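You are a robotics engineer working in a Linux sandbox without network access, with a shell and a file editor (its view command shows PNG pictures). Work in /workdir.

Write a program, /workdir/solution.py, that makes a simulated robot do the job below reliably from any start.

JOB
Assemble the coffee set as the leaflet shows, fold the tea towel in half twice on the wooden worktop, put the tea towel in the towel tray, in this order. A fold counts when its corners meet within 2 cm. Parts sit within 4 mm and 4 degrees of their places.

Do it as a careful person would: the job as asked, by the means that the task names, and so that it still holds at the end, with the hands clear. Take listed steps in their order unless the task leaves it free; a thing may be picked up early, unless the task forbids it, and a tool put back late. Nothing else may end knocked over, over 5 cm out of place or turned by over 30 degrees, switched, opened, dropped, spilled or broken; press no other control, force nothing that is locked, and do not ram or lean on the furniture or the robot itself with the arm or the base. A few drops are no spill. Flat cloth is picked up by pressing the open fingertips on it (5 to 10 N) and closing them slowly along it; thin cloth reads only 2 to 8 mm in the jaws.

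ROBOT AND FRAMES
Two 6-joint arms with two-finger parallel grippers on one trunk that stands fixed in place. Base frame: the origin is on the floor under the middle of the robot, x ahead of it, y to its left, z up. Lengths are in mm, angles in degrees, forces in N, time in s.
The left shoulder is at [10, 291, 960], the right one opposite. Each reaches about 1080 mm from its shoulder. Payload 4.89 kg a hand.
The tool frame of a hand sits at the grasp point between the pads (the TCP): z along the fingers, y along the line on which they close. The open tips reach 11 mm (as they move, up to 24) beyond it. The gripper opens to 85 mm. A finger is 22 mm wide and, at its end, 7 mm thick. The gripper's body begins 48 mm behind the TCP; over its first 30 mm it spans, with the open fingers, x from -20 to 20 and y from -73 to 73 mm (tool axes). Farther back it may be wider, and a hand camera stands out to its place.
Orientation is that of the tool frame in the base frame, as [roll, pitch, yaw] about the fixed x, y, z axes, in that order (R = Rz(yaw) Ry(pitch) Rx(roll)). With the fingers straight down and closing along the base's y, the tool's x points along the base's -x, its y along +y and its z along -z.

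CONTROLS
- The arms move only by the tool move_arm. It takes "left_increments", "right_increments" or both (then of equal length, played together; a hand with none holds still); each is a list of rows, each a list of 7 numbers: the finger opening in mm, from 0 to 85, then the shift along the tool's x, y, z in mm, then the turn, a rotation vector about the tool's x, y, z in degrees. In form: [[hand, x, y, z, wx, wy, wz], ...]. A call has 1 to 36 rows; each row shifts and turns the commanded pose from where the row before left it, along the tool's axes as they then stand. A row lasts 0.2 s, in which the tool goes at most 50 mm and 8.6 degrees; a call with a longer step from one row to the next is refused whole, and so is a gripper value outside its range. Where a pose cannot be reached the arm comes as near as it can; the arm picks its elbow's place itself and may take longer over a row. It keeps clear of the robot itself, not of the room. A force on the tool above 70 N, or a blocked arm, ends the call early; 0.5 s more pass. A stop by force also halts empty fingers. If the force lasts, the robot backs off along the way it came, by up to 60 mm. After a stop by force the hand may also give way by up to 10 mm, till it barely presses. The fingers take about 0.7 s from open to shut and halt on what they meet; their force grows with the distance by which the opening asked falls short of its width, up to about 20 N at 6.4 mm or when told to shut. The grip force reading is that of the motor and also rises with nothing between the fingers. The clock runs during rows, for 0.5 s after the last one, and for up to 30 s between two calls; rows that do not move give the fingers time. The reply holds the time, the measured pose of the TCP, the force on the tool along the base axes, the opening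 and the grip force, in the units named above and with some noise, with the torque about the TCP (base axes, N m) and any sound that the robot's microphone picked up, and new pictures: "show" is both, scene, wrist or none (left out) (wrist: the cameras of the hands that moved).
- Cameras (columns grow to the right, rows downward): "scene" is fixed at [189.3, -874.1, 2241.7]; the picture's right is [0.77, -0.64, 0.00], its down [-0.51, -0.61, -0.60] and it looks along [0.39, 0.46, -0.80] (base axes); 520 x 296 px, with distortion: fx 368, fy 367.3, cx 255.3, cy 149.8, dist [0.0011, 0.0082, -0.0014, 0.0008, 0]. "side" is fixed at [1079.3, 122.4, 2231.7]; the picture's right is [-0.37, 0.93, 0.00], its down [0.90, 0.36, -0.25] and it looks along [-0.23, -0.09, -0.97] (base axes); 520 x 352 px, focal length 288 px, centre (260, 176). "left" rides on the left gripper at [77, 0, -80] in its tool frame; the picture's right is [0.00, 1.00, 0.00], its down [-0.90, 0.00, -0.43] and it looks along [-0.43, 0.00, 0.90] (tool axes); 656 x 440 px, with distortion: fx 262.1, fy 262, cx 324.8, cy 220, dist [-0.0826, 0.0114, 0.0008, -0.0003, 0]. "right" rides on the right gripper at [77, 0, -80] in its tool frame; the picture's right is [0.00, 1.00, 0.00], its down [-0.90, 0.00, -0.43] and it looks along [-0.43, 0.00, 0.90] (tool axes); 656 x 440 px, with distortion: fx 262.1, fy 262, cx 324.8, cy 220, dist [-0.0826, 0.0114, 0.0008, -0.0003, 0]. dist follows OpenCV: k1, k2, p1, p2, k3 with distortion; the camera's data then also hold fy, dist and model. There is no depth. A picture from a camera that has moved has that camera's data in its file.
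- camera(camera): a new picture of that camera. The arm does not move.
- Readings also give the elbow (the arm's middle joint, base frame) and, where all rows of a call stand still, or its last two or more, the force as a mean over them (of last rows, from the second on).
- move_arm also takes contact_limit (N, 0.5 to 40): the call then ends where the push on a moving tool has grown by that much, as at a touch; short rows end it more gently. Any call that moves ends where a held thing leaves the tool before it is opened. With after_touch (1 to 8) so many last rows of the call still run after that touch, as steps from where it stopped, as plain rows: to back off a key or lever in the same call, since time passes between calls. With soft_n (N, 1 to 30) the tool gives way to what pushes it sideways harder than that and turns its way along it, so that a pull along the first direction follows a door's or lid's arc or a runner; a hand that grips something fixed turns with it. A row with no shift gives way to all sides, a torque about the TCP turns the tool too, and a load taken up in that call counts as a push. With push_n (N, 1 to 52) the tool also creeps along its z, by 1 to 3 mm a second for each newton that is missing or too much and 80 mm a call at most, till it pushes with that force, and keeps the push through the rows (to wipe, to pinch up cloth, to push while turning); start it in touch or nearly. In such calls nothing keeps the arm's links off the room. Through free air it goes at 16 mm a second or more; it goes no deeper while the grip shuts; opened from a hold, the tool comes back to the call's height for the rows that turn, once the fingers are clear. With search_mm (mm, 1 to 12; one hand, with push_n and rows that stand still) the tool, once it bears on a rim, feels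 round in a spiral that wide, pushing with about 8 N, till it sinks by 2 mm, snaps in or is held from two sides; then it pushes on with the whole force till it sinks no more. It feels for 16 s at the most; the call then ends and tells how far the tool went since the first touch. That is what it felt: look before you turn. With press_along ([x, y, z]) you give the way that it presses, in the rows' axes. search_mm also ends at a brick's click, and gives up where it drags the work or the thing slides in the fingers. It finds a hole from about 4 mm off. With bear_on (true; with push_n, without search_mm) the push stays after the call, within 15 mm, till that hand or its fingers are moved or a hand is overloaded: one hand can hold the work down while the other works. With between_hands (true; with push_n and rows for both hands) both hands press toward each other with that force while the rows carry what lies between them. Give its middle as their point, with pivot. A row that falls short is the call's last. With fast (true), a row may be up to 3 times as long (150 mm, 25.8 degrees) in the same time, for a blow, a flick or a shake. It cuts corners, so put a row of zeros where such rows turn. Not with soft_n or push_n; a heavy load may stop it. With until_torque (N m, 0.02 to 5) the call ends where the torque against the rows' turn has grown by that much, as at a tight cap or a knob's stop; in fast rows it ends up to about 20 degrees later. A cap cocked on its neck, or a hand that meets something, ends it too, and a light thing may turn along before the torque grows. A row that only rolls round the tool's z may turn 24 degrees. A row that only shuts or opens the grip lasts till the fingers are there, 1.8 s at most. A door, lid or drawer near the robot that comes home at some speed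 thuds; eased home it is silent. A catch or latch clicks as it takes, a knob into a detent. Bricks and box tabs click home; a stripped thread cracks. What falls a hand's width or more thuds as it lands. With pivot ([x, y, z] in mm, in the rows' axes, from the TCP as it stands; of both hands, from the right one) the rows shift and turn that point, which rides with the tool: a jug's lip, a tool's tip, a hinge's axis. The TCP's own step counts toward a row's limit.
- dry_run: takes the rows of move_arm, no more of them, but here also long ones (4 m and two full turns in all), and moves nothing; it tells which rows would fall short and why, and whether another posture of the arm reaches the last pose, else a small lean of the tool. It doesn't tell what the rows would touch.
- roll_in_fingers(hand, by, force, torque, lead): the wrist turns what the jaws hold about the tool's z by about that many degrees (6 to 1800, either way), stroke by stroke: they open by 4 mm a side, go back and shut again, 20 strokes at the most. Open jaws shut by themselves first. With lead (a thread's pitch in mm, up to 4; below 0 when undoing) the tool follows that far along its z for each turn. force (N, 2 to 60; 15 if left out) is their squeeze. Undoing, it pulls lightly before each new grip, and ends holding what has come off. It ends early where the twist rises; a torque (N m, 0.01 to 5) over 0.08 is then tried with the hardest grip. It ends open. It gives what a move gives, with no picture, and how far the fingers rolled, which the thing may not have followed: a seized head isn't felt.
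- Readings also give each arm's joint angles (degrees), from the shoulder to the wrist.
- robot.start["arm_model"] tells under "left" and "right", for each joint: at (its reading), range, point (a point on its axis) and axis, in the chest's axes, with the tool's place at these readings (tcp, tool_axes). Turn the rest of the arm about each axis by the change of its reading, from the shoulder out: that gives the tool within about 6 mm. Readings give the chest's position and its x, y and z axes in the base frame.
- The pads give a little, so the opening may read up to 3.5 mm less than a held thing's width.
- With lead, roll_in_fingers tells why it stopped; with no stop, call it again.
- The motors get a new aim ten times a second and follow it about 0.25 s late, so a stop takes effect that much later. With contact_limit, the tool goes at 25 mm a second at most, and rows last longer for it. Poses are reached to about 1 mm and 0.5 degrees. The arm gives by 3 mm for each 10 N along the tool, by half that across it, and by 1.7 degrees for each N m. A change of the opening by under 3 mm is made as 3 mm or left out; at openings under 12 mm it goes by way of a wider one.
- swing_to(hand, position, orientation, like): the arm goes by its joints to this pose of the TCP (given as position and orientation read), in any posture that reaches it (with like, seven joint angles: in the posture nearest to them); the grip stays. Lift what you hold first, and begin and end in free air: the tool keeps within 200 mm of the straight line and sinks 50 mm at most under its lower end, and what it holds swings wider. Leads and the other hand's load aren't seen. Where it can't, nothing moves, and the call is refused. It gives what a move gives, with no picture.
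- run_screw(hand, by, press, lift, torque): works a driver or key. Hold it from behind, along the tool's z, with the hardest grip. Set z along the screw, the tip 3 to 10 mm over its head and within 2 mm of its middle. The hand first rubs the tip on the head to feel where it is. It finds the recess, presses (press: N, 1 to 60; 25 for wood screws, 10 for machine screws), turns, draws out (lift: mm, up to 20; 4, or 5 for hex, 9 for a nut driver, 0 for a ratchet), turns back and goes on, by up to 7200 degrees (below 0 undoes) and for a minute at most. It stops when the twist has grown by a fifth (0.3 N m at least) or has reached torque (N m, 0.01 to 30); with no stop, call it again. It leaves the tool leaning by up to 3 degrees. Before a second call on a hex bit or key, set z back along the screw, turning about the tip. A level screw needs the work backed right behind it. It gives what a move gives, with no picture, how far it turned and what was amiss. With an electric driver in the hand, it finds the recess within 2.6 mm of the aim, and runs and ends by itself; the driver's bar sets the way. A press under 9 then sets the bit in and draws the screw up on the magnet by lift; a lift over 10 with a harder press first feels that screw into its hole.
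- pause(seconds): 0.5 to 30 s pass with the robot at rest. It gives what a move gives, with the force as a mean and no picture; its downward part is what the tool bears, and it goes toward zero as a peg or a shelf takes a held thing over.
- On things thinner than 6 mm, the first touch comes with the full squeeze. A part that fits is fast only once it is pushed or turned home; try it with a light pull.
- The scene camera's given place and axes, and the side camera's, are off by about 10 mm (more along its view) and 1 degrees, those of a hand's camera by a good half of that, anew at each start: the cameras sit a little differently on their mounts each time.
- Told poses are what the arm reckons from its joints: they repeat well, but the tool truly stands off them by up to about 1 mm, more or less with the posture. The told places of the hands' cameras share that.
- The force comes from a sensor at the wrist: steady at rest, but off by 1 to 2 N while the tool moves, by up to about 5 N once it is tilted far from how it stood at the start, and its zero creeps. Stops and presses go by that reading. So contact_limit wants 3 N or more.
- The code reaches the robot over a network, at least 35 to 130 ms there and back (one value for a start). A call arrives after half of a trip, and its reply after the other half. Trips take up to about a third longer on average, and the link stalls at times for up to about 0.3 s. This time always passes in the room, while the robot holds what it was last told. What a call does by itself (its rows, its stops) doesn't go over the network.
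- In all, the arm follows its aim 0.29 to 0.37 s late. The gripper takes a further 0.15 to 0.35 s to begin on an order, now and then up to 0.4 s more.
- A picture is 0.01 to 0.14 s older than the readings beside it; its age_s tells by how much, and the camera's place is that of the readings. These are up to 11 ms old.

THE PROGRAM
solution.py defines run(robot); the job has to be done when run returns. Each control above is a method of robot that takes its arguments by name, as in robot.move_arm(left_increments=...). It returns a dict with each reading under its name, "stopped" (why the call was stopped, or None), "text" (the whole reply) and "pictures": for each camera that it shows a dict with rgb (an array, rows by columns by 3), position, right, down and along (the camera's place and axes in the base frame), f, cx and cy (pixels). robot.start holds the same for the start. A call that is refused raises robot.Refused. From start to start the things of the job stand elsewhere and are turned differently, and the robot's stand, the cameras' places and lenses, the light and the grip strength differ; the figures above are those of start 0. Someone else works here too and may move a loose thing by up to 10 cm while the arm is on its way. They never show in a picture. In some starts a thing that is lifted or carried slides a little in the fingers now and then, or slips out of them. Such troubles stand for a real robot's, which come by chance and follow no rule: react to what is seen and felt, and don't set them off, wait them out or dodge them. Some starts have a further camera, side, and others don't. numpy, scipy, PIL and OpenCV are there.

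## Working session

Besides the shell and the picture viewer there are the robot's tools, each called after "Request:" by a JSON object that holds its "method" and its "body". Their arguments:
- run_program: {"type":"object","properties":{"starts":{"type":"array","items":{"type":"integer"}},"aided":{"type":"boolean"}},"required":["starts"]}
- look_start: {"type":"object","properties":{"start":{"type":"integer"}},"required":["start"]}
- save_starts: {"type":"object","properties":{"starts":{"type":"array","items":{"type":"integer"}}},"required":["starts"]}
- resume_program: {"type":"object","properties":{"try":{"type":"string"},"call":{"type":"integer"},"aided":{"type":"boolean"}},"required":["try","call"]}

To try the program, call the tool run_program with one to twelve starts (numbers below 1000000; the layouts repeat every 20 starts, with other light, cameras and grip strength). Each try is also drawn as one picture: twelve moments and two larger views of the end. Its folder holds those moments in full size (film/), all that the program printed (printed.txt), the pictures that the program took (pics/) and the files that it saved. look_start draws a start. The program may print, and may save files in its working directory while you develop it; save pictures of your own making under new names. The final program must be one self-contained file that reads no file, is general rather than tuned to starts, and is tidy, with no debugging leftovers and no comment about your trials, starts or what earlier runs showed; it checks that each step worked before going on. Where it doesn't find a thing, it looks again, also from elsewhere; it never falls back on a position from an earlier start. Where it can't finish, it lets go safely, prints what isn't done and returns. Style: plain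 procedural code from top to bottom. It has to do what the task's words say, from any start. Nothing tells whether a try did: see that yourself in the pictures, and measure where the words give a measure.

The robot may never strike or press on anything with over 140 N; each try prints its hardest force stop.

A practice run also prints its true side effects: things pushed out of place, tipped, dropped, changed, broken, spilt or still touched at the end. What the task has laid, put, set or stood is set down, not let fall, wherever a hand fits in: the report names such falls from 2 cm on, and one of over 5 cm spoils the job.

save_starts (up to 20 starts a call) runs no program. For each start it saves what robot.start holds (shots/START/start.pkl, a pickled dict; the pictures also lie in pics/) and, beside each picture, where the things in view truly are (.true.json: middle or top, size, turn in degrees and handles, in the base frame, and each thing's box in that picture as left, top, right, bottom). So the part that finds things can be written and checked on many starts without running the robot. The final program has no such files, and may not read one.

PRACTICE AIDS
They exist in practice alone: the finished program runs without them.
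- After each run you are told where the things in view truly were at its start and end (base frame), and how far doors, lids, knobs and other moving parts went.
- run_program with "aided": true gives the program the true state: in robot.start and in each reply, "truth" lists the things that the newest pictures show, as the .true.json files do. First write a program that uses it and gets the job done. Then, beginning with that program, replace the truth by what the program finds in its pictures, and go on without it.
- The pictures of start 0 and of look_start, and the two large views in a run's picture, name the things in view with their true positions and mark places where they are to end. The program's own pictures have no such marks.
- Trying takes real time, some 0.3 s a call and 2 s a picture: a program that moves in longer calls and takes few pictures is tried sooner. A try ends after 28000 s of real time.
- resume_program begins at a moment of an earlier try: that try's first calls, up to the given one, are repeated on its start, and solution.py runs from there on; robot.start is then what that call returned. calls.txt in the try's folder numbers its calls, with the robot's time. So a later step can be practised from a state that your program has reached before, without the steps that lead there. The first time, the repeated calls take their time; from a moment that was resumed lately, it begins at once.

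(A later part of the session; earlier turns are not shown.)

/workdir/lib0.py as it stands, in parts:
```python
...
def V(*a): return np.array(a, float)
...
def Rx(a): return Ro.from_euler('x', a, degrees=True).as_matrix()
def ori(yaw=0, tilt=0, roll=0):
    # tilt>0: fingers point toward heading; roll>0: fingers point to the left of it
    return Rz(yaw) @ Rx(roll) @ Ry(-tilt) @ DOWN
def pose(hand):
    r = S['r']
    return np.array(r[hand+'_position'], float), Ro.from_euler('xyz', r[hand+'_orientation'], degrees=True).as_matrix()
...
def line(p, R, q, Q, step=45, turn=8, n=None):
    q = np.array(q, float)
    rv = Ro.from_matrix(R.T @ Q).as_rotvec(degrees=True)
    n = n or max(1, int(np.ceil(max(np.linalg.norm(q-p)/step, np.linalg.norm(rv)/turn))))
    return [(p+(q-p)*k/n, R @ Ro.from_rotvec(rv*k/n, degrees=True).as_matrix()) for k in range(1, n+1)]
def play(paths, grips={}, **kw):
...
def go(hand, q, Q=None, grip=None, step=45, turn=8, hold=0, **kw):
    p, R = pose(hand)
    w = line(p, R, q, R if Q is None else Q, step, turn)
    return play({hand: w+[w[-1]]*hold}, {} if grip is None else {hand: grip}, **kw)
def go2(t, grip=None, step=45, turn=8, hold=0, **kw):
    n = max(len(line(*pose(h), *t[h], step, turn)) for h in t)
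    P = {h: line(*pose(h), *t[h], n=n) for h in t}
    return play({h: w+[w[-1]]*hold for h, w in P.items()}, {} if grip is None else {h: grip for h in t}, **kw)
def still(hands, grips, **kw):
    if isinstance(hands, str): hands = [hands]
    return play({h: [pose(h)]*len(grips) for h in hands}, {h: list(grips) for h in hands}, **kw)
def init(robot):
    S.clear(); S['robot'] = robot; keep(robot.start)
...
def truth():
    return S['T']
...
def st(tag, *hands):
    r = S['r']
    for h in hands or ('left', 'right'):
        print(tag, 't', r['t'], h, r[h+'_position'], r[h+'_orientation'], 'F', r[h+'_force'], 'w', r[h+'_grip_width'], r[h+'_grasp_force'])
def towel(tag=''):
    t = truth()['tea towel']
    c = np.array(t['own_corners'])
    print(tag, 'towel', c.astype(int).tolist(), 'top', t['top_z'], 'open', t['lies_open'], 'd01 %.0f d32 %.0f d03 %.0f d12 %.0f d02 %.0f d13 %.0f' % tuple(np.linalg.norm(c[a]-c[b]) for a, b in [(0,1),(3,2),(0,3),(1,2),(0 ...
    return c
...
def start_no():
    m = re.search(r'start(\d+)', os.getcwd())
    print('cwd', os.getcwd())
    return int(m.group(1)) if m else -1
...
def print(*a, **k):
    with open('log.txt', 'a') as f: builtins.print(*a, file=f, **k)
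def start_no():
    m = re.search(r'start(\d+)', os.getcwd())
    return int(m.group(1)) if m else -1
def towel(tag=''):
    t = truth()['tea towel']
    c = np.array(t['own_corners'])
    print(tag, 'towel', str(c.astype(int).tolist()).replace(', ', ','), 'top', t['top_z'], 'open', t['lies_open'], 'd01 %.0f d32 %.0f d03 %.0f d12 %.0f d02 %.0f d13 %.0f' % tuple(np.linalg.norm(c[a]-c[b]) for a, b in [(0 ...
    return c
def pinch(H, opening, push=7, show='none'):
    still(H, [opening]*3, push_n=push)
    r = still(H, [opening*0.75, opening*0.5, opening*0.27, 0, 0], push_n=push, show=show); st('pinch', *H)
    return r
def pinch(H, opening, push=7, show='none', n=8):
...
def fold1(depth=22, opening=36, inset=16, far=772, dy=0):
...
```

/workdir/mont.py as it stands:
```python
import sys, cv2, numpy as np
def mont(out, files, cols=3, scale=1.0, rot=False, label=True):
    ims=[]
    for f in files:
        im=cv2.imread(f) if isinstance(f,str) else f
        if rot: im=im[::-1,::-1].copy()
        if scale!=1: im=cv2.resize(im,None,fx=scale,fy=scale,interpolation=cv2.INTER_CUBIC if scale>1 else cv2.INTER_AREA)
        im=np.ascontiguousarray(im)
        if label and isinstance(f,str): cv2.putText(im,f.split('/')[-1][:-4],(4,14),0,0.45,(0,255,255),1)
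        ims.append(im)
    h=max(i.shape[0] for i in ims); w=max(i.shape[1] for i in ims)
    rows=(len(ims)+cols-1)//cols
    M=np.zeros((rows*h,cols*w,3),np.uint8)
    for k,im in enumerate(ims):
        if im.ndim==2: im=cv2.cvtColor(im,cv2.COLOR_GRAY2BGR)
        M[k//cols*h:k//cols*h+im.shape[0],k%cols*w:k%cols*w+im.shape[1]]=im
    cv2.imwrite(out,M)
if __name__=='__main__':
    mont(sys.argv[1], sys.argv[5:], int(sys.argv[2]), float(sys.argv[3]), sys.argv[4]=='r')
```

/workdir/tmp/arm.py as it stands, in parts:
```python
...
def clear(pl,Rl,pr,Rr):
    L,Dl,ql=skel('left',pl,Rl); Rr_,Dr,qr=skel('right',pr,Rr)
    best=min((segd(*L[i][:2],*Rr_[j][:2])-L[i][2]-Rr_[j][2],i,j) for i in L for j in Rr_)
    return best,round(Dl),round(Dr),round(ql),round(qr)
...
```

```bash
cd /workdir; cat > tmp/arm2.py <<'E'
from arm import *
def tip(p,Q): return p-24*Q[:,2],Q
for name,Ql,Qr in [
 ('r(0,35) l(0,0)',ori(0,0),ori(0,35)),
 ('r(0,40) l(0,0)',ori(0,0),ori(0,40)),
 ('r(15,35) l(0,0)',ori(0,0),ori(15,35)),
 ('r(15,35) l(-15,0)',ori(-15,0),ori(15,35)),
 ('r(20,35) l(-20,5)',ori(-20,5),ori(20,35)),
 ('r(25,30) l(-25,10)',ori(-25,10),ori(25,30)),
 ('r(15,35) l(165,0)',ori(165,0),ori(15,35)),
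 ('r(10,35) l(-170,0)',ori(-170,0),ori(10,35)),
 ('r(45,30) l(-45,10)',ori(-45,10),ori(45,30)),
 ]:
  print(name)
  for xc in (622,672):
    for y,z in ((350,912),(290,912),(130,1090),(-50,920),(-140,920)):
        c=clear(*tip(V(xc+150-18,y,z),Ql),*tip(V(xc+20,y,z),Qr))
        print('   ',xc,y,'%.0f %s %s'%c[0],c[1:])
E
cd tmp; python3 arm2.py
```

```text
r(0,35) l(0,0)
    622 350 37 cam grip (624, 790, 5, 46)
    622 290 37 cam grip (632, 739, 0, 44)
    622 130 37 cam grip (753, 668, -12, 35)
    622 -50 37 cam grip (762, 482, -25, 23)
    622 -140 37 cam grip (814, 429, -30, 15)
    672 350 37 cam grip (672, 816, 5, 44)
    672 290 37 cam grip (679, 766, 0, 41)
    672 130 37 cam grip (793, 697, -12, 33)
    672 -50 37 cam grip (802, 521, -24, 21)
    672 -140 37 cam grip (852, 472, -29, 13)
r(0,40) l(0,0)
    622 350 45 cam grip (624, 781, 5, 46)
    622 290 45 cam grip (632, 729, 0, 43)
    622 130 45 cam grip (753, 652, -12, 35)
    622 -50 45 cam grip (762, 468, -25, 22)
    622 -140 45 cam grip (814, 413, -30, 14)
    672 350 45 cam grip (672, 807, 5, 43)
    672 290 45 cam grip (679, 756, 0, 40)
    672 130 45 cam grip (793, 681, -12, 32)
    672 -50 45 cam grip (802, 507, -24, 20)
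    672 -140 45 cam grip (852, 456, -29, 13)
r(15,35) l(0,0)
    622 350 35 cam grip (624, 762, 5, 30)
    622 290 35 cam grip (632, 712, 0, 27)
    622 130 35 cam grip (753, 644, -12, 19)
    622 -50 35 cam grip (762, 463, -25, 7)
    622 -140 35 cam grip (814, 414, -30, -1)
    672 350 35 cam grip (672, 789, 5, 28)
    672 290 35 cam grip (679, 740, 0, 25)
    672 130 35 cam grip (793, 674, -12, 17)
    672 -50 35 cam grip (802, 504, -24, 5)
    672 -140 35 cam grip (852, 458, -29, -2)
r(15,35) l(-15,0)
    622 350 37 cam grip (624, 762, 20, 30)
    622 290 37 cam grip (632, 712, 15, 27)
    622 130 37 cam grip (753, 644, 3, 19)
    622 -50 37 cam grip (762, 463, -10, 7)
    622 -140 37 cam grip (814, 414, -15, -1)
    672 350 37 cam grip (672, 789, 20, 28)
    672 290 37 cam grip (679, 740, 15, 25)
    672 130 37 cam grip (793, 674, 3, 17)
    672 -50 37 cam grip (802, 504, -9, 5)
    672 -140 37 cam grip (852, 458, -14, -2)
r(20,35) l(-20,5)
    622 350 32 cam grip (600, 754, 26, 25)
    622 290 32 cam grip (607, 704, 21, 22)
    622 130 32 cam grip (728, 638, 8, 14)
    622 -50 32 cam grip (737, 459, -5, 1)
    622 -140 32 cam grip (790, 412, -10, -7)
    672 350 32 cam grip (647, 782, 26, 23)
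    672 290 32 cam grip (655, 733, 21, 20)
    672 130 32 cam grip (768, 669, 9, 12)
    672 -50 32 cam grip (778, 500, -4, 0)
    672 -140 32 cam grip (828, 456, -9, -8)
r(25,30) l(-25,10)
    622 350 11 w2 w2 (577, 763, 32, 20)
    622 290 17 w2 w2 (584, 714, 27, 18)
    622 130 23 cam grip (703, 654, 13, 9)
    622 -50 23 cam grip (713, 476, 0, -4)
    622 -140 23 cam grip (766, 432, -5, -12)
    672 350 12 w2 w2 (625, 791, 31, 18)
    672 290 17 w2 w2 (631, 744, 27, 15)
    672 130 23 cam grip (743, 686, 14, 7)
    672 -50 23 cam grip (753, 518, 2, -6)
    672 -140 23 cam grip (804, 476, -4, -13)
r(15,35) l(165,0)
    622 350 68 w2 w2 (624, 762, -160, 30)
    622 290 69 w2 w2 (632, 712, -165, 27)
    622 130 78 w2 w2 (753, 644, -177, 19)
    622 -50 88 grip grip (762, 463, 170, 7)
    622 -140 88 grip grip (814, 414, 165, -1)
    672 350 68 w2 w2 (672, 789, -160, 28)
    672 290 69 w2 w2 (679, 740, -165, 25)
    672 130 77 w2 w2 (793, 674, -177, 17)
    672 -50 88 grip grip (802, 504, 171, 5)
    672 -140 88 grip grip (852, 458, 166, -2)
r(10,35) l(-170,0)
    622 350 69 w2 w3 (624, 771, 175, 35)
    622 290 70 w2 w2 (632, 720, 170, 33)
    622 130 77 w2 w2 (753, 651, 158, 25)
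    622 -50 89 grip grip (762, 469, 145, 12)
    622 -140 89 grip grip (814, 418, 140, 4)
    672 350 69 w2 w2 (672, 797, 175, 33)
    672 290 70 w2 w2 (679, 748, 170, 30)
    672 130 76 w2 w2 (793, 681, 158, 22)
    672 -50 89 w2 w3 (802, 508, 146, 10)
    672 -140 89 grip grip (852, 462, 141, 3)
r(45,30) l(-45,10)
    622 350 37 w2 w2 (586, 748, 53, 0)
    622 290 43 fing fing (591, 700, 48, -3)
    622 130 43 fing fing (707, 647, 34, -12)
    622 -50 43 fing fing (713, 478, 21, -26)
    622 -140 43 fing fing (765, 440, 15, -35)
    672 350 38 w2 w2 (634, 778, 52, -2)
    672 290 43 fing fing (639, 732, 48, -5)
    672 130 43 fing fing (748, 681, 35, -14)
    672 -50 43 fing fing (754, 521, 22, -27)
    672 -140 43 fing fing (803, 485, 17, -36)
```

```bash
cd /workdir; cat > body.py <<'E'
def run(robot):
    init(robot)
    v = (start_no()//20) % 8
    d2, o2, tA, psi, push, roll = [(32, 48, 36, 0, 7, 0), (38, 52, 36, 0, 7, 0), (32, 44, 36, 12, 7, 0), (28, 40, 36, 0, 9, 0),
        (36, 44, 36, 0, 9, 0), (44, 56, 36, 0, 7, 0), (32, 48, 36, 0, 7, 25), (36, 48, 34, 25, 7, 0)][v]
    print('variant', v, d2, o2, tA, psi, push, roll)
    fold1(dy=-25)
    go2({'left': (V(740,260,1080), ori()), 'right': (V(600,-30,1080), ori(0, tA))}, grip=o2, show='wrist'); c = towel('fold1')
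    H = ['left', 'right']
    gx = {'left': 20, 'right': 128}
    def tip(h, p, r=0):
        Q = Rx(-r) @ (ori(psi, tA) if h == 'right' else ori(-psi))
        return p - Q[:,2]*24 + V(0, 0, 6 if h == 'right' else 0), Q
    e = (c[2]+c[3])/2
    a = {h: V(e[0]-gx[h], e[1]-(d2-o2/2), 911) for h in H}
    go2({h: tip(h, a[h]+V(0,0,80)) for h in H})
    go2({h: tip(h, a[h]+V(0,0,6)) for h in H}, show='both'); st('above2')
    pinch(H, o2, push=push, show='wrist'); c = towel('pinch2')
    e = (c[0]+c[1])/2
    b = {h: V(e[0]-gx[h], e[1]+d2+2, 917) for h in H}
    def arc(h, s, hi=140):
        t = np.pi*s
        m = (a[h]+b[h])/2; e = (b[h]-a[h])/2
        return tip(h, m - e*np.cos(t) + V(0,0,8+hi*np.sin(t)), roll*s)
    play({h: [arc(h, s) for s in np.linspace(0.02, 0.5, 14)] for h in H}, show='both'); towel('top2'); st('top2', *H)
    play({h: [arc(h, s) for s in np.linspace(0.52, 0.98, 18)] for h in H}, show='wrist'); towel('down2'); st('down2', *H)
    still(H, [36], show='wrist')
    go2({h: (pose(h)[0]+V(0,-15,100), pose(h)[1]) for h in H}, step=20, show='wrist'); c = towel('fold2')
    go('right', V(500,-230,1100), ori(), show='none')
    go('left', V(730,-20,1070), ori(), grip=85, show='wrist'); c = towel('fold2')
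    # transfer
    o3, d3 = 56, 40
    e = (c[0]+c[1])/2
    sp = V(e[0]-75, e[1]+200, 911)
    Q = ori()
    go('left', sp+V(0,o3/2-d3,120), Q, grip=o3, show='wrist')
    go('left', sp+V(0,o3/2-d3,30), Q, show='wrist')
    pinch(['left'], o3, push=push, show='wrist'); towel('pinch3')
    p = pose('left')[0]
    play({'left': [(p+V(0,-170*(1-np.cos(t)),180*np.sin(t)), Q) for t in np.linspace(0.1, np.pi/2, 12)]})
    go('left', pose('left')[0]+V(0,0,80), show='both'); towel('hang'); st('hang', 'left')
    t = truth()['towel tray']; tr = np.array(t.get('top', t.get('centre')))
    Q = ori(90)
    go('left', V(tr[0]+90, tr[1], 1190), Q, step=25, turn=5, hold=3, show='both'); towel('over')
    play({'left': [(V(tr[0]+90-175*np.sin(t), tr[1], 952+185*np.cos(t)), Q) for t in np.linspace(0, np.pi/2, 20)][0:] if False else line(*pose('left'), V(tr[0]+90, tr[1], 1137), Q, 20)+[(V(tr[0]+90-170*(s), tr[1], 950+187*(1-s)), Q) for s in np.linspace(0.05, 1, 20)]}, show='both'); towel('laid'); st('laid', 'left')
    still(['left'], [40])
    go('left', pose('left')[0]+V(-10,0,120), step=20)
    go('left', V(tr[0]+30, tr[1], 1080), ori(), grip=85, show='wrist'); towel('end')
E
cat lib0.py body.py > solution.py
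```

```text
(no output)
```

Request:
{"method": "run_program", "body": {"starts": [6,26,46,66,86,106,126,146], "aided": true}}

```text
start 6: the program ran to its end; ended at 91 s after 30 calls; force stops 0; side effects: none; picture: runs/007_start6/film.png
truly, at the start (base frame, mm): serving board middle [795.0, -364.0, 916.0], turned -99.0 degrees; tasting glass middle [906.0, -289.0, 945.0], turned -164.0 degrees; filter saucer middle [816.0, -512.0, 919.0], turned 9.0 degrees; filter chamber middle [808.0, -159.0, 936.0], turned 131.0 degrees; filter press middle [692.0, -501.0, 931.0], turned 27.0 degrees; filter lid middle [898.0, -374.0, 923.0], turned -174.0 degrees; milk pot middle [658.0, -427.0, 932.0], turned -5.0 degrees; tea towel middle [870.0, 101.0, 911.0], its own corners [[712.0, -104.0, 911.0], [1013.0, -107.0, 911.0], [1022.0, 296.0, 911.0], [721.0, 298.0, 911.0]], 100% lying open; wooden worktop top [890.0, -9.0, 910.0], turned -90.0 degrees; towel tray top [762.0, 459.0, 914.0], turned -91.0 degrees
truly, at the end (base frame, mm): serving board middle [795.0, -364.0, 916.0], turned -99.0 degrees; tasting glass middle [906.0, -289.0, 945.0], turned -164.0 degrees; filter saucer middle [816.0, -512.0, 919.0], turned 9.0 degrees; filter chamber middle [808.0, -159.0, 936.0], turned 131.0 degrees; filter press middle [692.0, -501.0, 931.0], turned 27.0 degrees; filter lid middle [898.0, -374.0, 923.0], turned -174.0 degrees; milk pot middle [658.0, -427.0, 932.0], turned -5.0 degrees; tea towel middle [779.0, 423.0, 930.0], its own corners [[759.0, 347.0, 945.0], [855.0, 473.0, 915.0], [859.0, 461.0, 922.0], [899.0, 325.0, 933.0]], 27% lying open; wooden worktop top [890.0, -9.0, 910.0], turned -90.0 degrees; towel tray top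 [762.0, 459.0, 914.0], turned -91.0 degrees; towel tray middle [762.0, 459.0, 925.0], turned -91.0 degrees; washing-up liquid middle [1120.0, 380.0, 1022.0], turned -90.0 degrees
truly, parts that move: top sink unit drawer slides from 0 (shut) to 475 (open) mm: 0 at the start, 0 to 0 on the way, 0 at the end; second sink unit drawer slides from 0 (shut) to 475 (open) mm: 0 at the start, 0 to 0 on the way, 0 at the end

start 26: the program ran to its end; ended at 95 s after 30 calls; force stops 0; side effects: none; picture: runs/007_start26/film.png
truly, at the start (base frame, mm): serving board middle [795.0, -364.0, 916.0], turned -99.0 degrees; tasting glass middle [906.0, -289.0, 945.0], turned -164.0 degrees; filter saucer middle [816.0, -512.0, 919.0], turned 9.0 degrees; filter chamber middle [808.0, -159.0, 936.0], turned 131.0 degrees; filter press middle [692.0, -501.0, 931.0], turned 27.0 degrees; filter lid middle [898.0, -374.0, 923.0], turned -174.0 degrees; milk pot middle [658.0, -427.0, 932.0], turned -5.0 degrees; tea towel middle [870.0, 101.0, 911.0], its own corners [[712.0, -104.0, 911.0], [1013.0, -107.0, 911.0], [1022.0, 296.0, 911.0], [721.0, 298.0, 911.0]], 100% lying open; wooden worktop top [890.0, -9.0, 910.0], turned -90.0 degrees; towel tray top [762.0, 459.0, 914.0], turned -91.0 degrees
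truly, at the end (base frame, mm): serving board middle [795.0, -364.0, 916.0], turned -99.0 degrees; tasting glass middle [906.0, -289.0, 945.0], turned -164.0 degrees; filter saucer middle [816.0, -512.0, 919.0], turned 9.0 degrees; filter chamber middle [808.0, -159.0, 936.0], turned 131.0 degrees; filter press middle [692.0, -501.0, 931.0], turned 27.0 degrees; filter lid middle [898.0, -374.0, 923.0], turned -174.0 degrees; milk pot middle [658.0, -427.0, 932.0], turned -5.0 degrees; tea towel middle [747.0, 451.0, 923.0], its own corners [[833.0, 505.0, 924.0], [836.0, 486.0, 917.0], [847.0, 518.0, 926.0], [849.0, 488.0, 915.0]], 25% lying open; wooden worktop top [890.0, -9.0, 910.0], turned -90.0 degrees; towel tray top [762.0, 459.0, 914.0], turned -91.0 degrees; towel tray middle [762.0, 459.0, 925.0], turned -91.0 degrees; washing-up liquid middle [1120.0, 380.0, 1022.0], turned -90.0 degrees
truly, parts that move: top sink unit drawer slides from 0 (shut) to 475 (open) mm: 0 at the start, 0 to 0 on the way, 0 at the end; second sink unit drawer slides from 0 (shut) to 475 (open) mm: 0 at the start, 0 to 0 on the way, 0 at the end

start 46: the program ran to its end; ended at 92 s after 30 calls; force stops 0; side effects: none; picture: runs/007_start46/film.png
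truly, at the start (base frame, mm): serving board middle [795.0, -364.0, 916.0], turned -99.0 degrees; tasting glass middle [906.0, -289.0, 945.0], turned -164.0 degrees; filter saucer middle [816.0, -512.0, 919.0], turned 9.0 degrees; filter chamber middle [808.0, -159.0, 936.0], turned 131.0 degrees; filter press middle [692.0, -501.0, 931.0], turned 27.0 degrees; filter lid middle [898.0, -374.0, 923.0], turned -174.0 degrees; milk pot middle [658.0, -427.0, 932.0], turned -5.0 degrees; tea towel middle [870.0, 101.0, 911.0], its own corners [[712.0, -104.0, 911.0], [1013.0, -107.0, 911.0], [1022.0, 296.0, 911.0], [721.0, 298.0, 911.0]], 100% lying open; wooden worktop top [890.0, -9.0, 910.0], turned -90.0 degrees; towel tray top [762.0, 459.0, 914.0], turned -91.0 degrees
truly, at the end (base frame, mm): serving board middle [795.0, -364.0, 916.0], turned -99.0 degrees; tasting glass middle [906.0, -289.0, 945.0], turned -164.0 degrees; filter saucer middle [816.0, -512.0, 919.0], turned 9.0 degrees; filter chamber middle [808.0, -159.0, 936.0], turned 131.0 degrees; filter press middle [692.0, -501.0, 931.0], turned 27.0 degrees; filter lid middle [898.0, -374.0, 923.0], turned -174.0 degrees; milk pot middle [658.0, -427.0, 932.0], turned -5.0 degrees; tea towel middle [758.0, 461.0, 924.0], its own corners [[814.0, 520.0, 924.0], [806.0, 508.0, 915.0], [855.0, 520.0, 918.0], [835.0, 493.0, 916.0]], 25% lying open; wooden worktop top [890.0, -9.0, 910.0], turned -90.0 degrees; towel tray top [762.0, 459.0, 914.0], turned -91.0 degrees; towel tray middle [762.0, 459.0, 925.0], turned -91.0 degrees; washing-up liquid middle [1120.0, 380.0, 1022.0], turned -90.0 degrees
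truly, parts that move: top sink unit drawer slides from 0 (shut) to 475 (open) mm: 0 at the start, 0 to 0 on the way, 0 at the end; second sink unit drawer slides from 0 (shut) to 475 (open) mm: 0 at the start, 0 to 0 on the way, 0 at the end

start 66: the program ran to its end; ended at 91 s after 30 calls; force stops 0; side effects: none; picture: runs/007_start66/film.png
truly, at the start (base frame, mm): serving board middle [795.0, -364.0, 916.0], turned -99.0 degrees; tasting glass middle [906.0, -289.0, 945.0], turned -164.0 degrees; filter saucer middle [816.0, -512.0, 919.0], turned 9.0 degrees; filter chamber middle [808.0, -159.0, 936.0], turned 131.0 degrees; filter press middle [692.0, -501.0, 931.0], turned 27.0 degrees; filter lid middle [898.0, -374.0, 923.0], turned -174.0 degrees; milk pot middle [658.0, -427.0, 932.0], turned -5.0 degrees; tea towel middle [870.0, 101.0, 911.0], its own corners [[712.0, -104.0, 911.0], [1013.0, -107.0, 911.0], [1022.0, 296.0, 911.0], [721.0, 298.0, 911.0]], 100% lying open; wooden worktop top [890.0, -9.0, 910.0], turned -90.0 degrees; towel tray top [762.0, 459.0, 914.0], turned -91.0 degrees
truly, at the end (base frame, mm): serving board middle [795.0, -364.0, 916.0], turned -99.0 degrees; tasting glass middle [906.0, -289.0, 945.0], turned -164.0 degrees; filter saucer middle [816.0, -512.0, 919.0], turned 9.0 degrees; filter chamber middle [808.0, -159.0, 936.0], turned 131.0 degrees; filter press middle [692.0, -501.0, 931.0], turned 27.0 degrees; filter lid middle [898.0, -374.0, 923.0], turned -174.0 degrees; milk pot middle [658.0, -427.0, 932.0], turned -5.0 degrees; tea towel middle [758.0, 463.0, 924.0], its own corners [[799.0, 532.0, 925.0], [793.0, 526.0, 915.0], [854.0, 528.0, 930.0], [854.0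, 515.0, 919.0]], 25% lying open; wooden worktop top [890.0, -9.0, 910.0], turned -90.0 degrees; towel tray top [762.0, 459.0, 914.0], turned -91.0 degrees; towel tray middle [762.0, 459.0, 925.0], turned -91.0 degrees; washing-up liquid middle [1120.0, 380.0, 1022.0], turned -90.0 degrees
truly, parts that move: top sink unit drawer slides from 0 (shut) to 475 (open) mm: 0 at the start, 0 to 0 on the way, 0 at the end; second sink unit drawer slides from 0 (shut) to 475 (open) mm: 0 at the start, 0 to 0 on the way, 0 at the end

start 86: the program ran to its end; ended at 96 s after 30 calls; force stops 0; side effects: none; picture: runs/007_start86/film.png
truly, at the start (base frame, mm): serving board middle [795.0, -364.0, 916.0], turned -99.0 degrees; tasting glass middle [906.0, -289.0, 945.0], turned -164.0 degrees; filter saucer middle [816.0, -512.0, 919.0], turned 9.0 degrees; filter chamber middle [808.0, -159.0, 936.0], turned 131.0 degrees; filter press middle [692.0, -501.0, 931.0], turned 27.0 degrees; filter lid middle [898.0, -374.0, 923.0], turned -174.0 degrees; milk pot middle [658.0, -427.0, 932.0], turned -5.0 degrees; tea towel middle [870.0, 101.0, 911.0], its own corners [[712.0, -104.0, 911.0], [1013.0, -107.0, 911.0], [1022.0, 296.0, 911.0], [721.0, 298.0, 911.0]], 100% lying open; wooden worktop top [890.0, -9.0, 910.0], turned -90.0 degrees; towel tray top [762.0, 459.0, 914.0], turned -91.0 degrees
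truly, at the end (base frame, mm): serving board middle [795.0, -364.0, 916.0], turned -99.0 degrees; tasting glass middle [906.0, -289.0, 945.0], turned -164.0 degrees; filter saucer middle [816.0, -512.0, 919.0], turned 9.0 degrees; filter chamber middle [808.0, -159.0, 936.0], turned 131.0 degrees; filter press middle [692.0, -501.0, 931.0], turned 27.0 degrees; filter lid middle [898.0, -374.0, 923.0], turned -174.0 degrees; milk pot middle [658.0, -427.0, 932.0], turned -5.0 degrees; tea towel middle [754.0, 461.0, 920.0], its own corners [[837.0, 542.0, 920.0], [837.0, 524.0, 915.0], [853.0, 527.0, 922.0], [864.0, 530.0, 915.0]], 27% lying open; wooden worktop top [890.0, -9.0, 910.0], turned -90.0 degrees; towel tray top [762.0, 459.0, 914.0], turned -91.0 degrees; towel tray middle [762.0, 459.0, 925.0], turned -91.0 degrees; washing-up liquid middle [1120.0, 380.0, 1022.0], turned -90.0 degrees
truly, parts that move: top sink unit drawer slides from 0 (shut) to 475 (open) mm: 0 at the start, 0 to 0 on the way, 0 at the end; second sink unit drawer slides from 0 (shut) to 475 (open) mm: 0 at the start, 0 to 0 on the way, 0 at the end

start 106: the program ran to its end; ended at 97 s after 30 calls; force stops 0; side effects: none; picture: runs/007_start106/film.png
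truly, at the start (base frame, mm): serving board middle [795.0, -364.0, 916.0], turned -99.0 degrees; tasting glass middle [906.0, -289.0, 945.0], turned -164.0 degrees; filter saucer middle [816.0, -512.0, 919.0], turned 9.0 degrees; filter chamber middle [808.0, -159.0, 936.0], turned 131.0 degrees; filter press middle [692.0, -501.0, 931.0], turned 27.0 degrees; filter lid middle [898.0, -374.0, 923.0], turned -174.0 degrees; milk pot middle [658.0, -427.0, 932.0], turned -5.0 degrees; tea towel middle [870.0, 101.0, 911.0], its own corners [[712.0, -104.0, 911.0], [1013.0, -107.0, 911.0], [1022.0, 296.0, 911.0], [721.0, 298.0, 911.0]], 100% lying open; wooden worktop top [890.0, -9.0, 910.0], turned -90.0 degrees; towel tray top [762.0, 459.0, 914.0], turned -91.0 degrees
truly, at the end (base frame, mm): serving board middle [795.0, -364.0, 916.0], turned -99.0 degrees; tasting glass middle [906.0, -289.0, 945.0], turned -164.0 degrees; filter saucer middle [816.0, -512.0, 919.0], turned 9.0 degrees; filter chamber middle [808.0, -159.0, 936.0], turned 131.0 degrees; filter press middle [692.0, -501.0, 931.0], turned 27.0 degrees; filter lid middle [898.0, -374.0, 923.0], turned -174.0 degrees; milk pot middle [658.0, -427.0, 932.0], turned -5.0 degrees; tea towel middle [778.0, 432.0, 928.0], its own corners [[775.0, 340.0, 927.0], [798.0, 495.0, 915.0], [862.0, 488.0, 915.0], [916.0, 334.0, 949.0]], 27% lying open; wooden worktop top [890.0, -9.0, 910.0], turned -90.0 degrees; towel tray top [762.0, 459.0, 914.0], turned -91.0 degrees; towel tray middle [762.0, 459.0, 925.0], turned -91.0 degrees; washing-up liquid middle [1120.0, 380.0, 1022.0], turned -90.0 degrees
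truly, parts that move: top sink unit drawer slides from 0 (shut) to 475 (open) mm: 0 at the start, 0 to 0 on the way, 0 at the end; second sink unit drawer slides from 0 (shut) to 475 (open) mm: 0 at the start, 0 to 0 on the way, 0 at the end

start 126: the program ran to its end; ended at 92 s after 30 calls; force stops 0; side effects: none; picture: runs/007_start126/film.png
truly, at the start (base frame, mm): serving board middle [795.0, -364.0, 916.0], turned -99.0 degrees; tasting glass middle [906.0, -289.0, 945.0], turned -164.0 degrees; filter saucer middle [816.0, -512.0, 919.0], turned 9.0 degrees; filter chamber middle [808.0, -159.0, 936.0], turned 131.0 degrees; filter press middle [692.0, -501.0, 931.0], turned 27.0 degrees; filter lid middle [898.0, -374.0, 923.0], turned -174.0 degrees; milk pot middle [658.0, -427.0, 932.0], turned -5.0 degrees; tea towel middle [870.0, 101.0, 911.0], its own corners [[712.0, -104.0, 911.0], [1013.0, -107.0, 911.0], [1022.0, 296.0, 911.0], [721.0, 298.0, 911.0]], 100% lying open; wooden worktop top [890.0, -9.0, 910.0], turned -90.0 degrees; towel tray top [762.0, 459.0, 914.0], turned -91.0 degrees
truly, at the end (base frame, mm): serving board middle [795.0, -364.0, 916.0], turned -99.0 degrees; tasting glass middle [906.0, -289.0, 945.0], turned -164.0 degrees; filter saucer middle [816.0, -512.0, 919.0], turned 9.0 degrees; filter chamber middle [808.0, -159.0, 936.0], turned 131.0 degrees; filter press middle [692.0, -501.0, 931.0], turned 27.0 degrees; filter lid middle [898.0, -374.0, 923.0], turned -174.0 degrees; milk pot middle [658.0, -427.0, 932.0], turned -5.0 degrees; tea towel middle [753.0, 445.0, 923.0], its own corners [[817.0, 527.0, 924.0], [791.0, 515.0, 915.0], [841.0, 523.0, 931.0], [849.0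, 516.0, 922.0]], 24% lying open; wooden worktop top [890.0, -9.0, 910.0], turned -90.0 degrees; towel tray top [762.0, 459.0, 914.0], turned -91.0 degrees; towel tray middle [762.0, 459.0, 925.0], turned -91.0 degrees; washing-up liquid middle [1120.0, 380.0, 1022.0], turned -90.0 degrees
truly, parts that move: top sink unit drawer slides from 0 (shut) to 475 (open) mm: 0 at the start, 0 to 0 on the way, 0 at the end; second sink unit drawer slides from 0 (shut) to 475 (open) mm: 0 at the start, 0 to 0 on the way, 0 at the end

start 146: the program ran to its end; ended at 88 s after 30 calls; force stops 0; side effects: none; picture: runs/007_start146/film.png
truly, at the start (base frame, mm): serving board middle [795.0, -364.0, 916.0], turned -99.0 degrees; tasting glass middle [906.0, -289.0, 945.0], turned -164.0 degrees; filter saucer middle [816.0, -512.0, 919.0], turned 9.0 degrees; filter chamber middle [808.0, -159.0, 936.0], turned 131.0 degrees; filter press middle [692.0, -501.0, 931.0], turned 27.0 degrees; filter lid middle [898.0, -374.0, 923.0], turned -174.0 degrees; milk pot middle [658.0, -427.0, 932.0], turned -5.0 degrees; tea towel middle [870.0, 101.0, 911.0], its own corners [[712.0, -104.0, 911.0], [1013.0, -107.0, 911.0], [1022.0, 296.0, 911.0], [721.0, 298.0, 911.0]], 100% lying open; wooden worktop top [890.0, -9.0, 910.0], turned -90.0 degrees; towel tray top [762.0, 459.0, 914.0], turned -91.0 degrees
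truly, at the end (base frame, mm): serving board middle [795.0, -364.0, 916.0], turned -99.0 degrees; tasting glass middle [906.0, -289.0, 945.0], turned -164.0 degrees; filter saucer middle [816.0, -512.0, 919.0], turned 9.0 degrees; filter chamber middle [808.0, -159.0, 936.0], turned 131.0 degrees; filter press middle [692.0, -501.0, 931.0], turned 27.0 degrees; filter lid middle [898.0, -374.0, 923.0], turned -174.0 degrees; milk pot middle [658.0, -427.0, 932.0], turned -5.0 degrees; tea towel middle [746.0, 476.0, 922.0], its own corners [[818.0, 537.0, 921.0], [811.0, 509.0, 915.0], [855.0, 542.0, 932.0], [865.0, 518.0, 922.0]], 26% lying open; wooden worktop top [890.0, -9.0, 910.0], turned -90.0 degrees; towel tray top [762.0, 459.0, 914.0], turned -91.0 degrees; towel tray middle [762.0, 459.0, 925.0], turned -91.0 degrees; washing-up liquid middle [1120.0, 380.0, 1022.0], turned -90.0 degrees
truly, parts that move: top sink unit drawer slides from 0 (shut) to 475 (open) mm: 0 at the start, 0 to 0 on the way, 0 at the end; second sink unit drawer slides from 0 (shut) to 475 (open) mm: 0 at the start, 0 to 0 on the way, 0 at the end
```

```bash
cd /workdir; for s in 6 26 46 66 86 106 126 146; do echo == $s; grep -E "variant|fold1|pinch|down2 towel|fold2|hang towel|laid towel|stopped" runs/007_start$s/log.txt | sed -n '1p;4,20p' | awk '!/^pinch t/ {print} /^pinch t/ {printf "   %s w=%s\n",$4,$(NF-1)}' | sed 's/ d02.*//; s/towel //'; done
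```

```text
== 6
variant 0 32 48 36 0 7 0
fold1 [[775,-128,920],[767,-129,911],[778,273,911],[771,272,921]] top 925.0 open 0.51 d01 12 d32 12 d03 400 d12 402
   left w=6.8
   right w=6.5
pinch2 [[777,-109,920],[769,-110,911],[772,274,914],[766,274,925]] top 928.0 open 0.48 d01 12 d32 13 d03 383 d12 384
down2 [[781,-102,920],[774,-103,911],[771,-73,929],[766,-68,943]] top 950.0 open 0.24 d01 11 d32 16 d03 44 d12 35
fold2 [[781,-102,920],[774,-103,911],[765,-105,930],[761,-134,916]] top 945.0 open 0.27 d01 11 d32 32 d03 38 d12 21
fold2 [[781,-102,920],[774,-103,911],[765,-105,930],[761,-134,916]] top 945.0 open 0.27 d01 11 d32 32 d03 38 d12 21
   left w=7.2
pinch3 [[780,-81,920],[774,-83,911],[765,-84,931],[761,-113,917]] top 946.0 open 0.26 d01 11 d32 32 d03 37 d12 22
hang [[729,-45,920],[729,-16,919],[725,-44,921],[748,-69,915]] top 1118.0 open 0.11 d01 29 d32 34 d03 31 d12 28
laid [[759,347,945],[854,474,915],[858,461,923],[899,324,935]] top 972.0 open 0.27 d01 161 d32 144 d03 142 d12 16
== 26
variant 1 38 52 36 0 7 0
fold1 [[773,-125,920],[766,-126,911],[774,277,911],[763,270,927]] top 927.0 open 0.51 d01 11 d32 21 d03 395 d12 403
   left w=4.8
   right w=4.1
pinch2 [[771,-103,920],[764,-104,911],[768,267,918],[761,268,931]] top 933.0 open 0.47 d01 11 d32 15 d03 371 d12 371
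down2 [[772,-101,920],[766,-102,911],[765,-63,931],[759,-54,951]] top 955.0 open 0.24 d01 11 d32 23 d03 58 d12 44
fold2 [[772,-101,920],[766,-102,911],[768,-84,926],[759,-121,912]] top 940.0 open 0.27 d01 11 d32 41 d03 25 d12 24
fold2 [[772,-101,920],[766,-102,911],[768,-84,926],[759,-121,912]] top 940.0 open 0.27 d01 11 d32 41 d03 25 d12 24
   left w=3.6
pinch3 [[773,-74,920],[767,-76,911],[770,-57,923],[760,-95,912]] top 941.0 open 0.25 d01 11 d32 41 d03 26 d12 23
hang [[736,-82,940],[721,-68,933],[761,-91,954],[727,-75,921]] top 1145.0 open 0.07 d01 22 d32 50 d03 22 d12 51
laid [[833,506,924],[836,486,917],[847,518,926],[849,488,915]] top 957.0 open 0.24 d01 21 d32 32 d03 26 d12 35
== 46
variant 2 32 44 36 12 7 0
fold1 [[778,-128,920],[767,-129,911],[778,274,911],[774,272,921]] top 925.0 open 0.51 d01 14 d32 11 d03 400 d12 403
   left w=7.1
   right w=6.5
pinch2 [[773,-110,920],[762,-111,911],[773,263,911],[769,270,920]] top 937.0 open 0.49 d01 14 d32 12 d03 380 d12 374
down2 [[773,-108,920],[763,-109,911],[761,-79,928],[761,-70,942]] top 954.0 open 0.24 d01 13 d32 17 d03 46 d12 35
fold2 [[773,-108,920],[763,-109,911],[765,-113,934],[761,-132,914]] top 934.0 open 0.28 d01 13 d32 28 d03 27 d12 23
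fold2 [[773,-108,920],[763,-109,911],[765,-113,934],[761,-132,914]] top 934.0 open 0.28 d01 13 d32 28 d03 27 d12 23
   left w=8.4
pinch3 [[770,-94,920],[759,-95,911],[761,-96,935],[756,-118,914]] top 935.0 open 0.27 d01 14 d32 31 d03 28 d12 24
hang [[752,-87,919],[747,-64,918],[761,-105,927],[741,-106,911]] top 1122.0 open 0.07 d01 24 d32 26 d03 23 d12 44
laid [[814,520,924],[805,508,915],[855,520,919],[835,493,916]] top 948.0 open 0.25 d01 17 d32 34 d03 35 d12 52
== 66
variant 3 28 40 36 0 9 0
fold1 [[774,-131,920],[768,-130,911],[778,273,911],[774,269,922]] top 925.0 open 0.51 d01 11 d32 12 d03 400 d12 403
   left w=7.2
   right w=4.8
pinch2 [[771,-114,920],[765,-113,911],[774,272,911],[768,271,924]] top 928.0 open 0.48 d01 11 d32 14 d03 385 d12 385
down2 [[772,-113,920],[765,-113,911],[763,-73,932],[760,-73,939]] top 947.0 open 0.23 d01 11 d32 8 d03 46 d12 45
fold2 [[771,-113,920],[765,-113,911],[765,-107,935],[760,-139,915]] top 935.0 open 0.27 d01 11 d32 38 d03 29 d12 25
fold2 [[771,-113,920],[765,-113,911],[765,-107,935],[760,-139,915]] top 935.0 open 0.27 d01 11 d32 38 d03 29 d12 25
   left w=3.1
pinch3 [[772,-89,920],[765,-88,911],[765,-87,936],[759,-115,915]] top 938.0 open 0.25 d01 11 d32 36 d03 29 d12 25
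hang [[758,-69,931],[758,-52,931],[772,-105,930],[752,-91,911]] top 1122.0 open 0.06 d01 17 d32 31 d03 30 d12 55
laid [[799,532,925],[793,526,915],[854,528,930],[854,515,919]] top 946.0 open 0.24 d01 13 d32 17 d03 58 d12 63
== 86
variant 4 36 44 36 0 9 0
fold1 [[775,-126,920],[767,-127,911],[775,276,911],[765,268,926]] top 926.0 open 0.51 d01 12 d32 20 d03 394 d12 403
   left w=4.9
   right w=4.1
pinch2 [[777,-108,920],[770,-109,911],[768,263,917],[769,272,925]] top 936.0 open 0.48 d01 11 d32 12 d03 380 d12 372
down2 [[781,-102,920],[772,-104,911],[660,23,929],[771,-58,949]] top 955.0 open 0.23 d01 13 d32 139 d03 54 d12 170
fold2 [[782,-103,919],[772,-104,911],[659,24,928],[769,-57,917]] top 943.0 open 0.23 d01 13 d32 137 d03 48 d12 172
fold2 [[782,-103,919],[772,-104,911],[659,24,928],[769,-57,917]] top 943.0 open 0.23 d01 13 d32 137 d03 48 d12 172
   left w=6.5
pinch3 [[781,-82,919],[771,-83,911],[659,49,926],[768,-35,916]] top 943.0 open 0.23 d01 13 d32 138 d03 49 d12 174
hang [[785,-82,934],[768,-70,927],[776,-98,930],[779,-91,919]] top 1122.0 open 0.06 d01 22 d32 13 d03 18 d12 29
laid [[837,542,920],[837,524,915],[852,527,922],[864,530,915]] top 943.0 open 0.26 d01 19 d32 14 d03 30 d12 17
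== 106
variant 5 44 56 36 0 7 0
fold1 [[774,-129,920],[765,-130,911],[779,272,911],[772,271,921]] top 925.0 open 0.51 d01 13 d32 12 d03 400 d12 402
   left w=4.3
   right w=4.3
pinch2 [[778,-107,920],[768,-108,911],[775,257,911],[769,263,920]] top 937.0 open 0.47 d01 13 d32 12 d03 370 d12 365
down2 [[779,-104,920],[769,-105,911],[771,-60,933],[765,-53,942]] top 959.0 open 0.24 d01 13 d32 13 d03 57 d12 50
fold2 [[779,-104,920],[769,-106,911],[773,-54,917],[763,-41,934]] top 955.0 open 0.24 d01 14 d32 24 d03 66 d12 52
fold2 [[779,-104,920],[769,-106,911],[773,-54,917],[763,-41,934]] top 955.0 open 0.24 d01 14 d32 24 d03 66 d12 52
   left w=7.9
pinch3 [[779,-84,920],[769,-85,911],[773,-33,917],[763,-20,933]] top 955.0 open 0.23 d01 13 d32 23 d03 67 d12 52
hang [[738,-68,919],[743,-41,920],[762,-92,925],[751,-95,914]] top 1121.0 open 0.09 d01 27 d32 16 d03 30 d12 55
laid [[775,340,926],[799,495,915],[861,488,915],[916,333,949]] top 962.0 open 0.27 d01 157 d32 168 d03 143 d12 62
== 126
variant 6 32 48 36 0 7 25
fold1 [[774,-125,920],[767,-125,911],[773,278,911],[769,273,923]] top 925.0 open 0.51 d01 11 d32 14 d03 398 d12 403
   left w=7.2
   right w=3.6
pinch2 [[770,-105,920],[763,-105,911],[770,277,911],[768,280,921]] top 931.0 open 0.47 d01 11 d32 11 d03 385 d12 382
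down2 [[774,-98,920],[767,-98,911],[754,-67,919],[761,-63,930]] top 950.0 open 0.23 d01 11 d32 14 d03 39 d12 35
fold2 [[774,-98,920],[767,-98,911],[751,-94,928],[757,-117,929]] top 946.0 open 0.26 d01 11 d32 24 d03 27 d12 24
fold2 [[774,-98,920],[767,-98,911],[751,-94,928],[757,-117,929]] top 946.0 open 0.26 d01 11 d32 24 d03 27 d12 24
   left w=7.2
pinch3 [[773,-76,920],[766,-77,911],[750,-73,928],[755,-95,929]] top 947.0 open 0.25 d01 11 d32 23 d03 28 d12 24
hang [[759,-81,933],[759,-61,933],[755,-94,935],[749,-86,912]] top 1129.0 open 0.06 d01 20 d32 25 d03 24 d12 33
laid [[813,529,924],[787,516,915],[837,524,931],[846,518,922]] top 949.0 open 0.24 d01 30 d32 14 d03 35 d12 53
== 146
variant 7 36 48 34 25 7 0
fold1 [[775,-131,920],[766,-131,911],[779,272,911],[773,270,921]] top 925.0 open 0.51 d01 13 d32 12 d03 401 d12 403
   left w=5.6
   right w=7.1
pinch2 [[767,-110,920],[759,-110,911],[770,252,911],[767,255,921]] top 939.0 open 0.48 d01 12 d32 11 d03 365 d12 362
down2 [[759,-112,920],[751,-112,911],[758,-79,932],[755,-75,942]] top 955.0 open 0.24 d01 12 d32 11 d03 43 d12 40
fold2 [[766,-114,917],[751,-112,911],[763,-98,942],[755,-122,928]] top 942.0 open 0.27 d01 16 d32 29 d03 17 d12 36
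fold2 [[766,-114,917],[751,-112,911],[763,-98,942],[755,-122,928]] top 942.0 open 0.27 d01 16 d32 29 d03 17 d12 36
   left w=4.1
pinch3 [[765,-92,917],[750,-90,911],[763,-78,942],[754,-99,928]] top 942.0 open 0.25 d01 16 d32 27 d03 17 d12 36
hang [[742,-106,949],[740,-82,951],[736,-158,963],[731,-132,940]] top 1143.0 open 0.08 d01 24 d32 35 d03 30 d12 77
laid [[815,534,922],[808,506,915],[852,539,933],[861,515,922]] top 950.0 open 0.24 d01 30 d32 28 d03 50 d12 58
```

```bash
cd /workdir; ls runs/007_start46/pics/*.png | xargs -n1 basename | tr '\n' ' '; cd runs/007_start46/pics; python3 /workdir/mont.py /workdir/tmp/m.png 4 0.75 r $(ls 0*_left.png | sed -n '3,20p')
```

```text
000_left.png 000_right.png 000_scene.png 000_side.png 007_left.png 007_right.png 012_left.png 012_right.png 015_left.png 015_right.png 015_scene.png 017_left.png 017_right.png 019_left.png 019_right.png 019_scene.png 020_left.png 020_right.png 021_left.png 021_right.png 023_left.png 023_right.png 025_left.png 027_left.png 028_left.png 030_left.png 033_left.png 033_scene.png 034_left.png 034_scene.png 035_left.png 035_scene.png 038_left.png 
```

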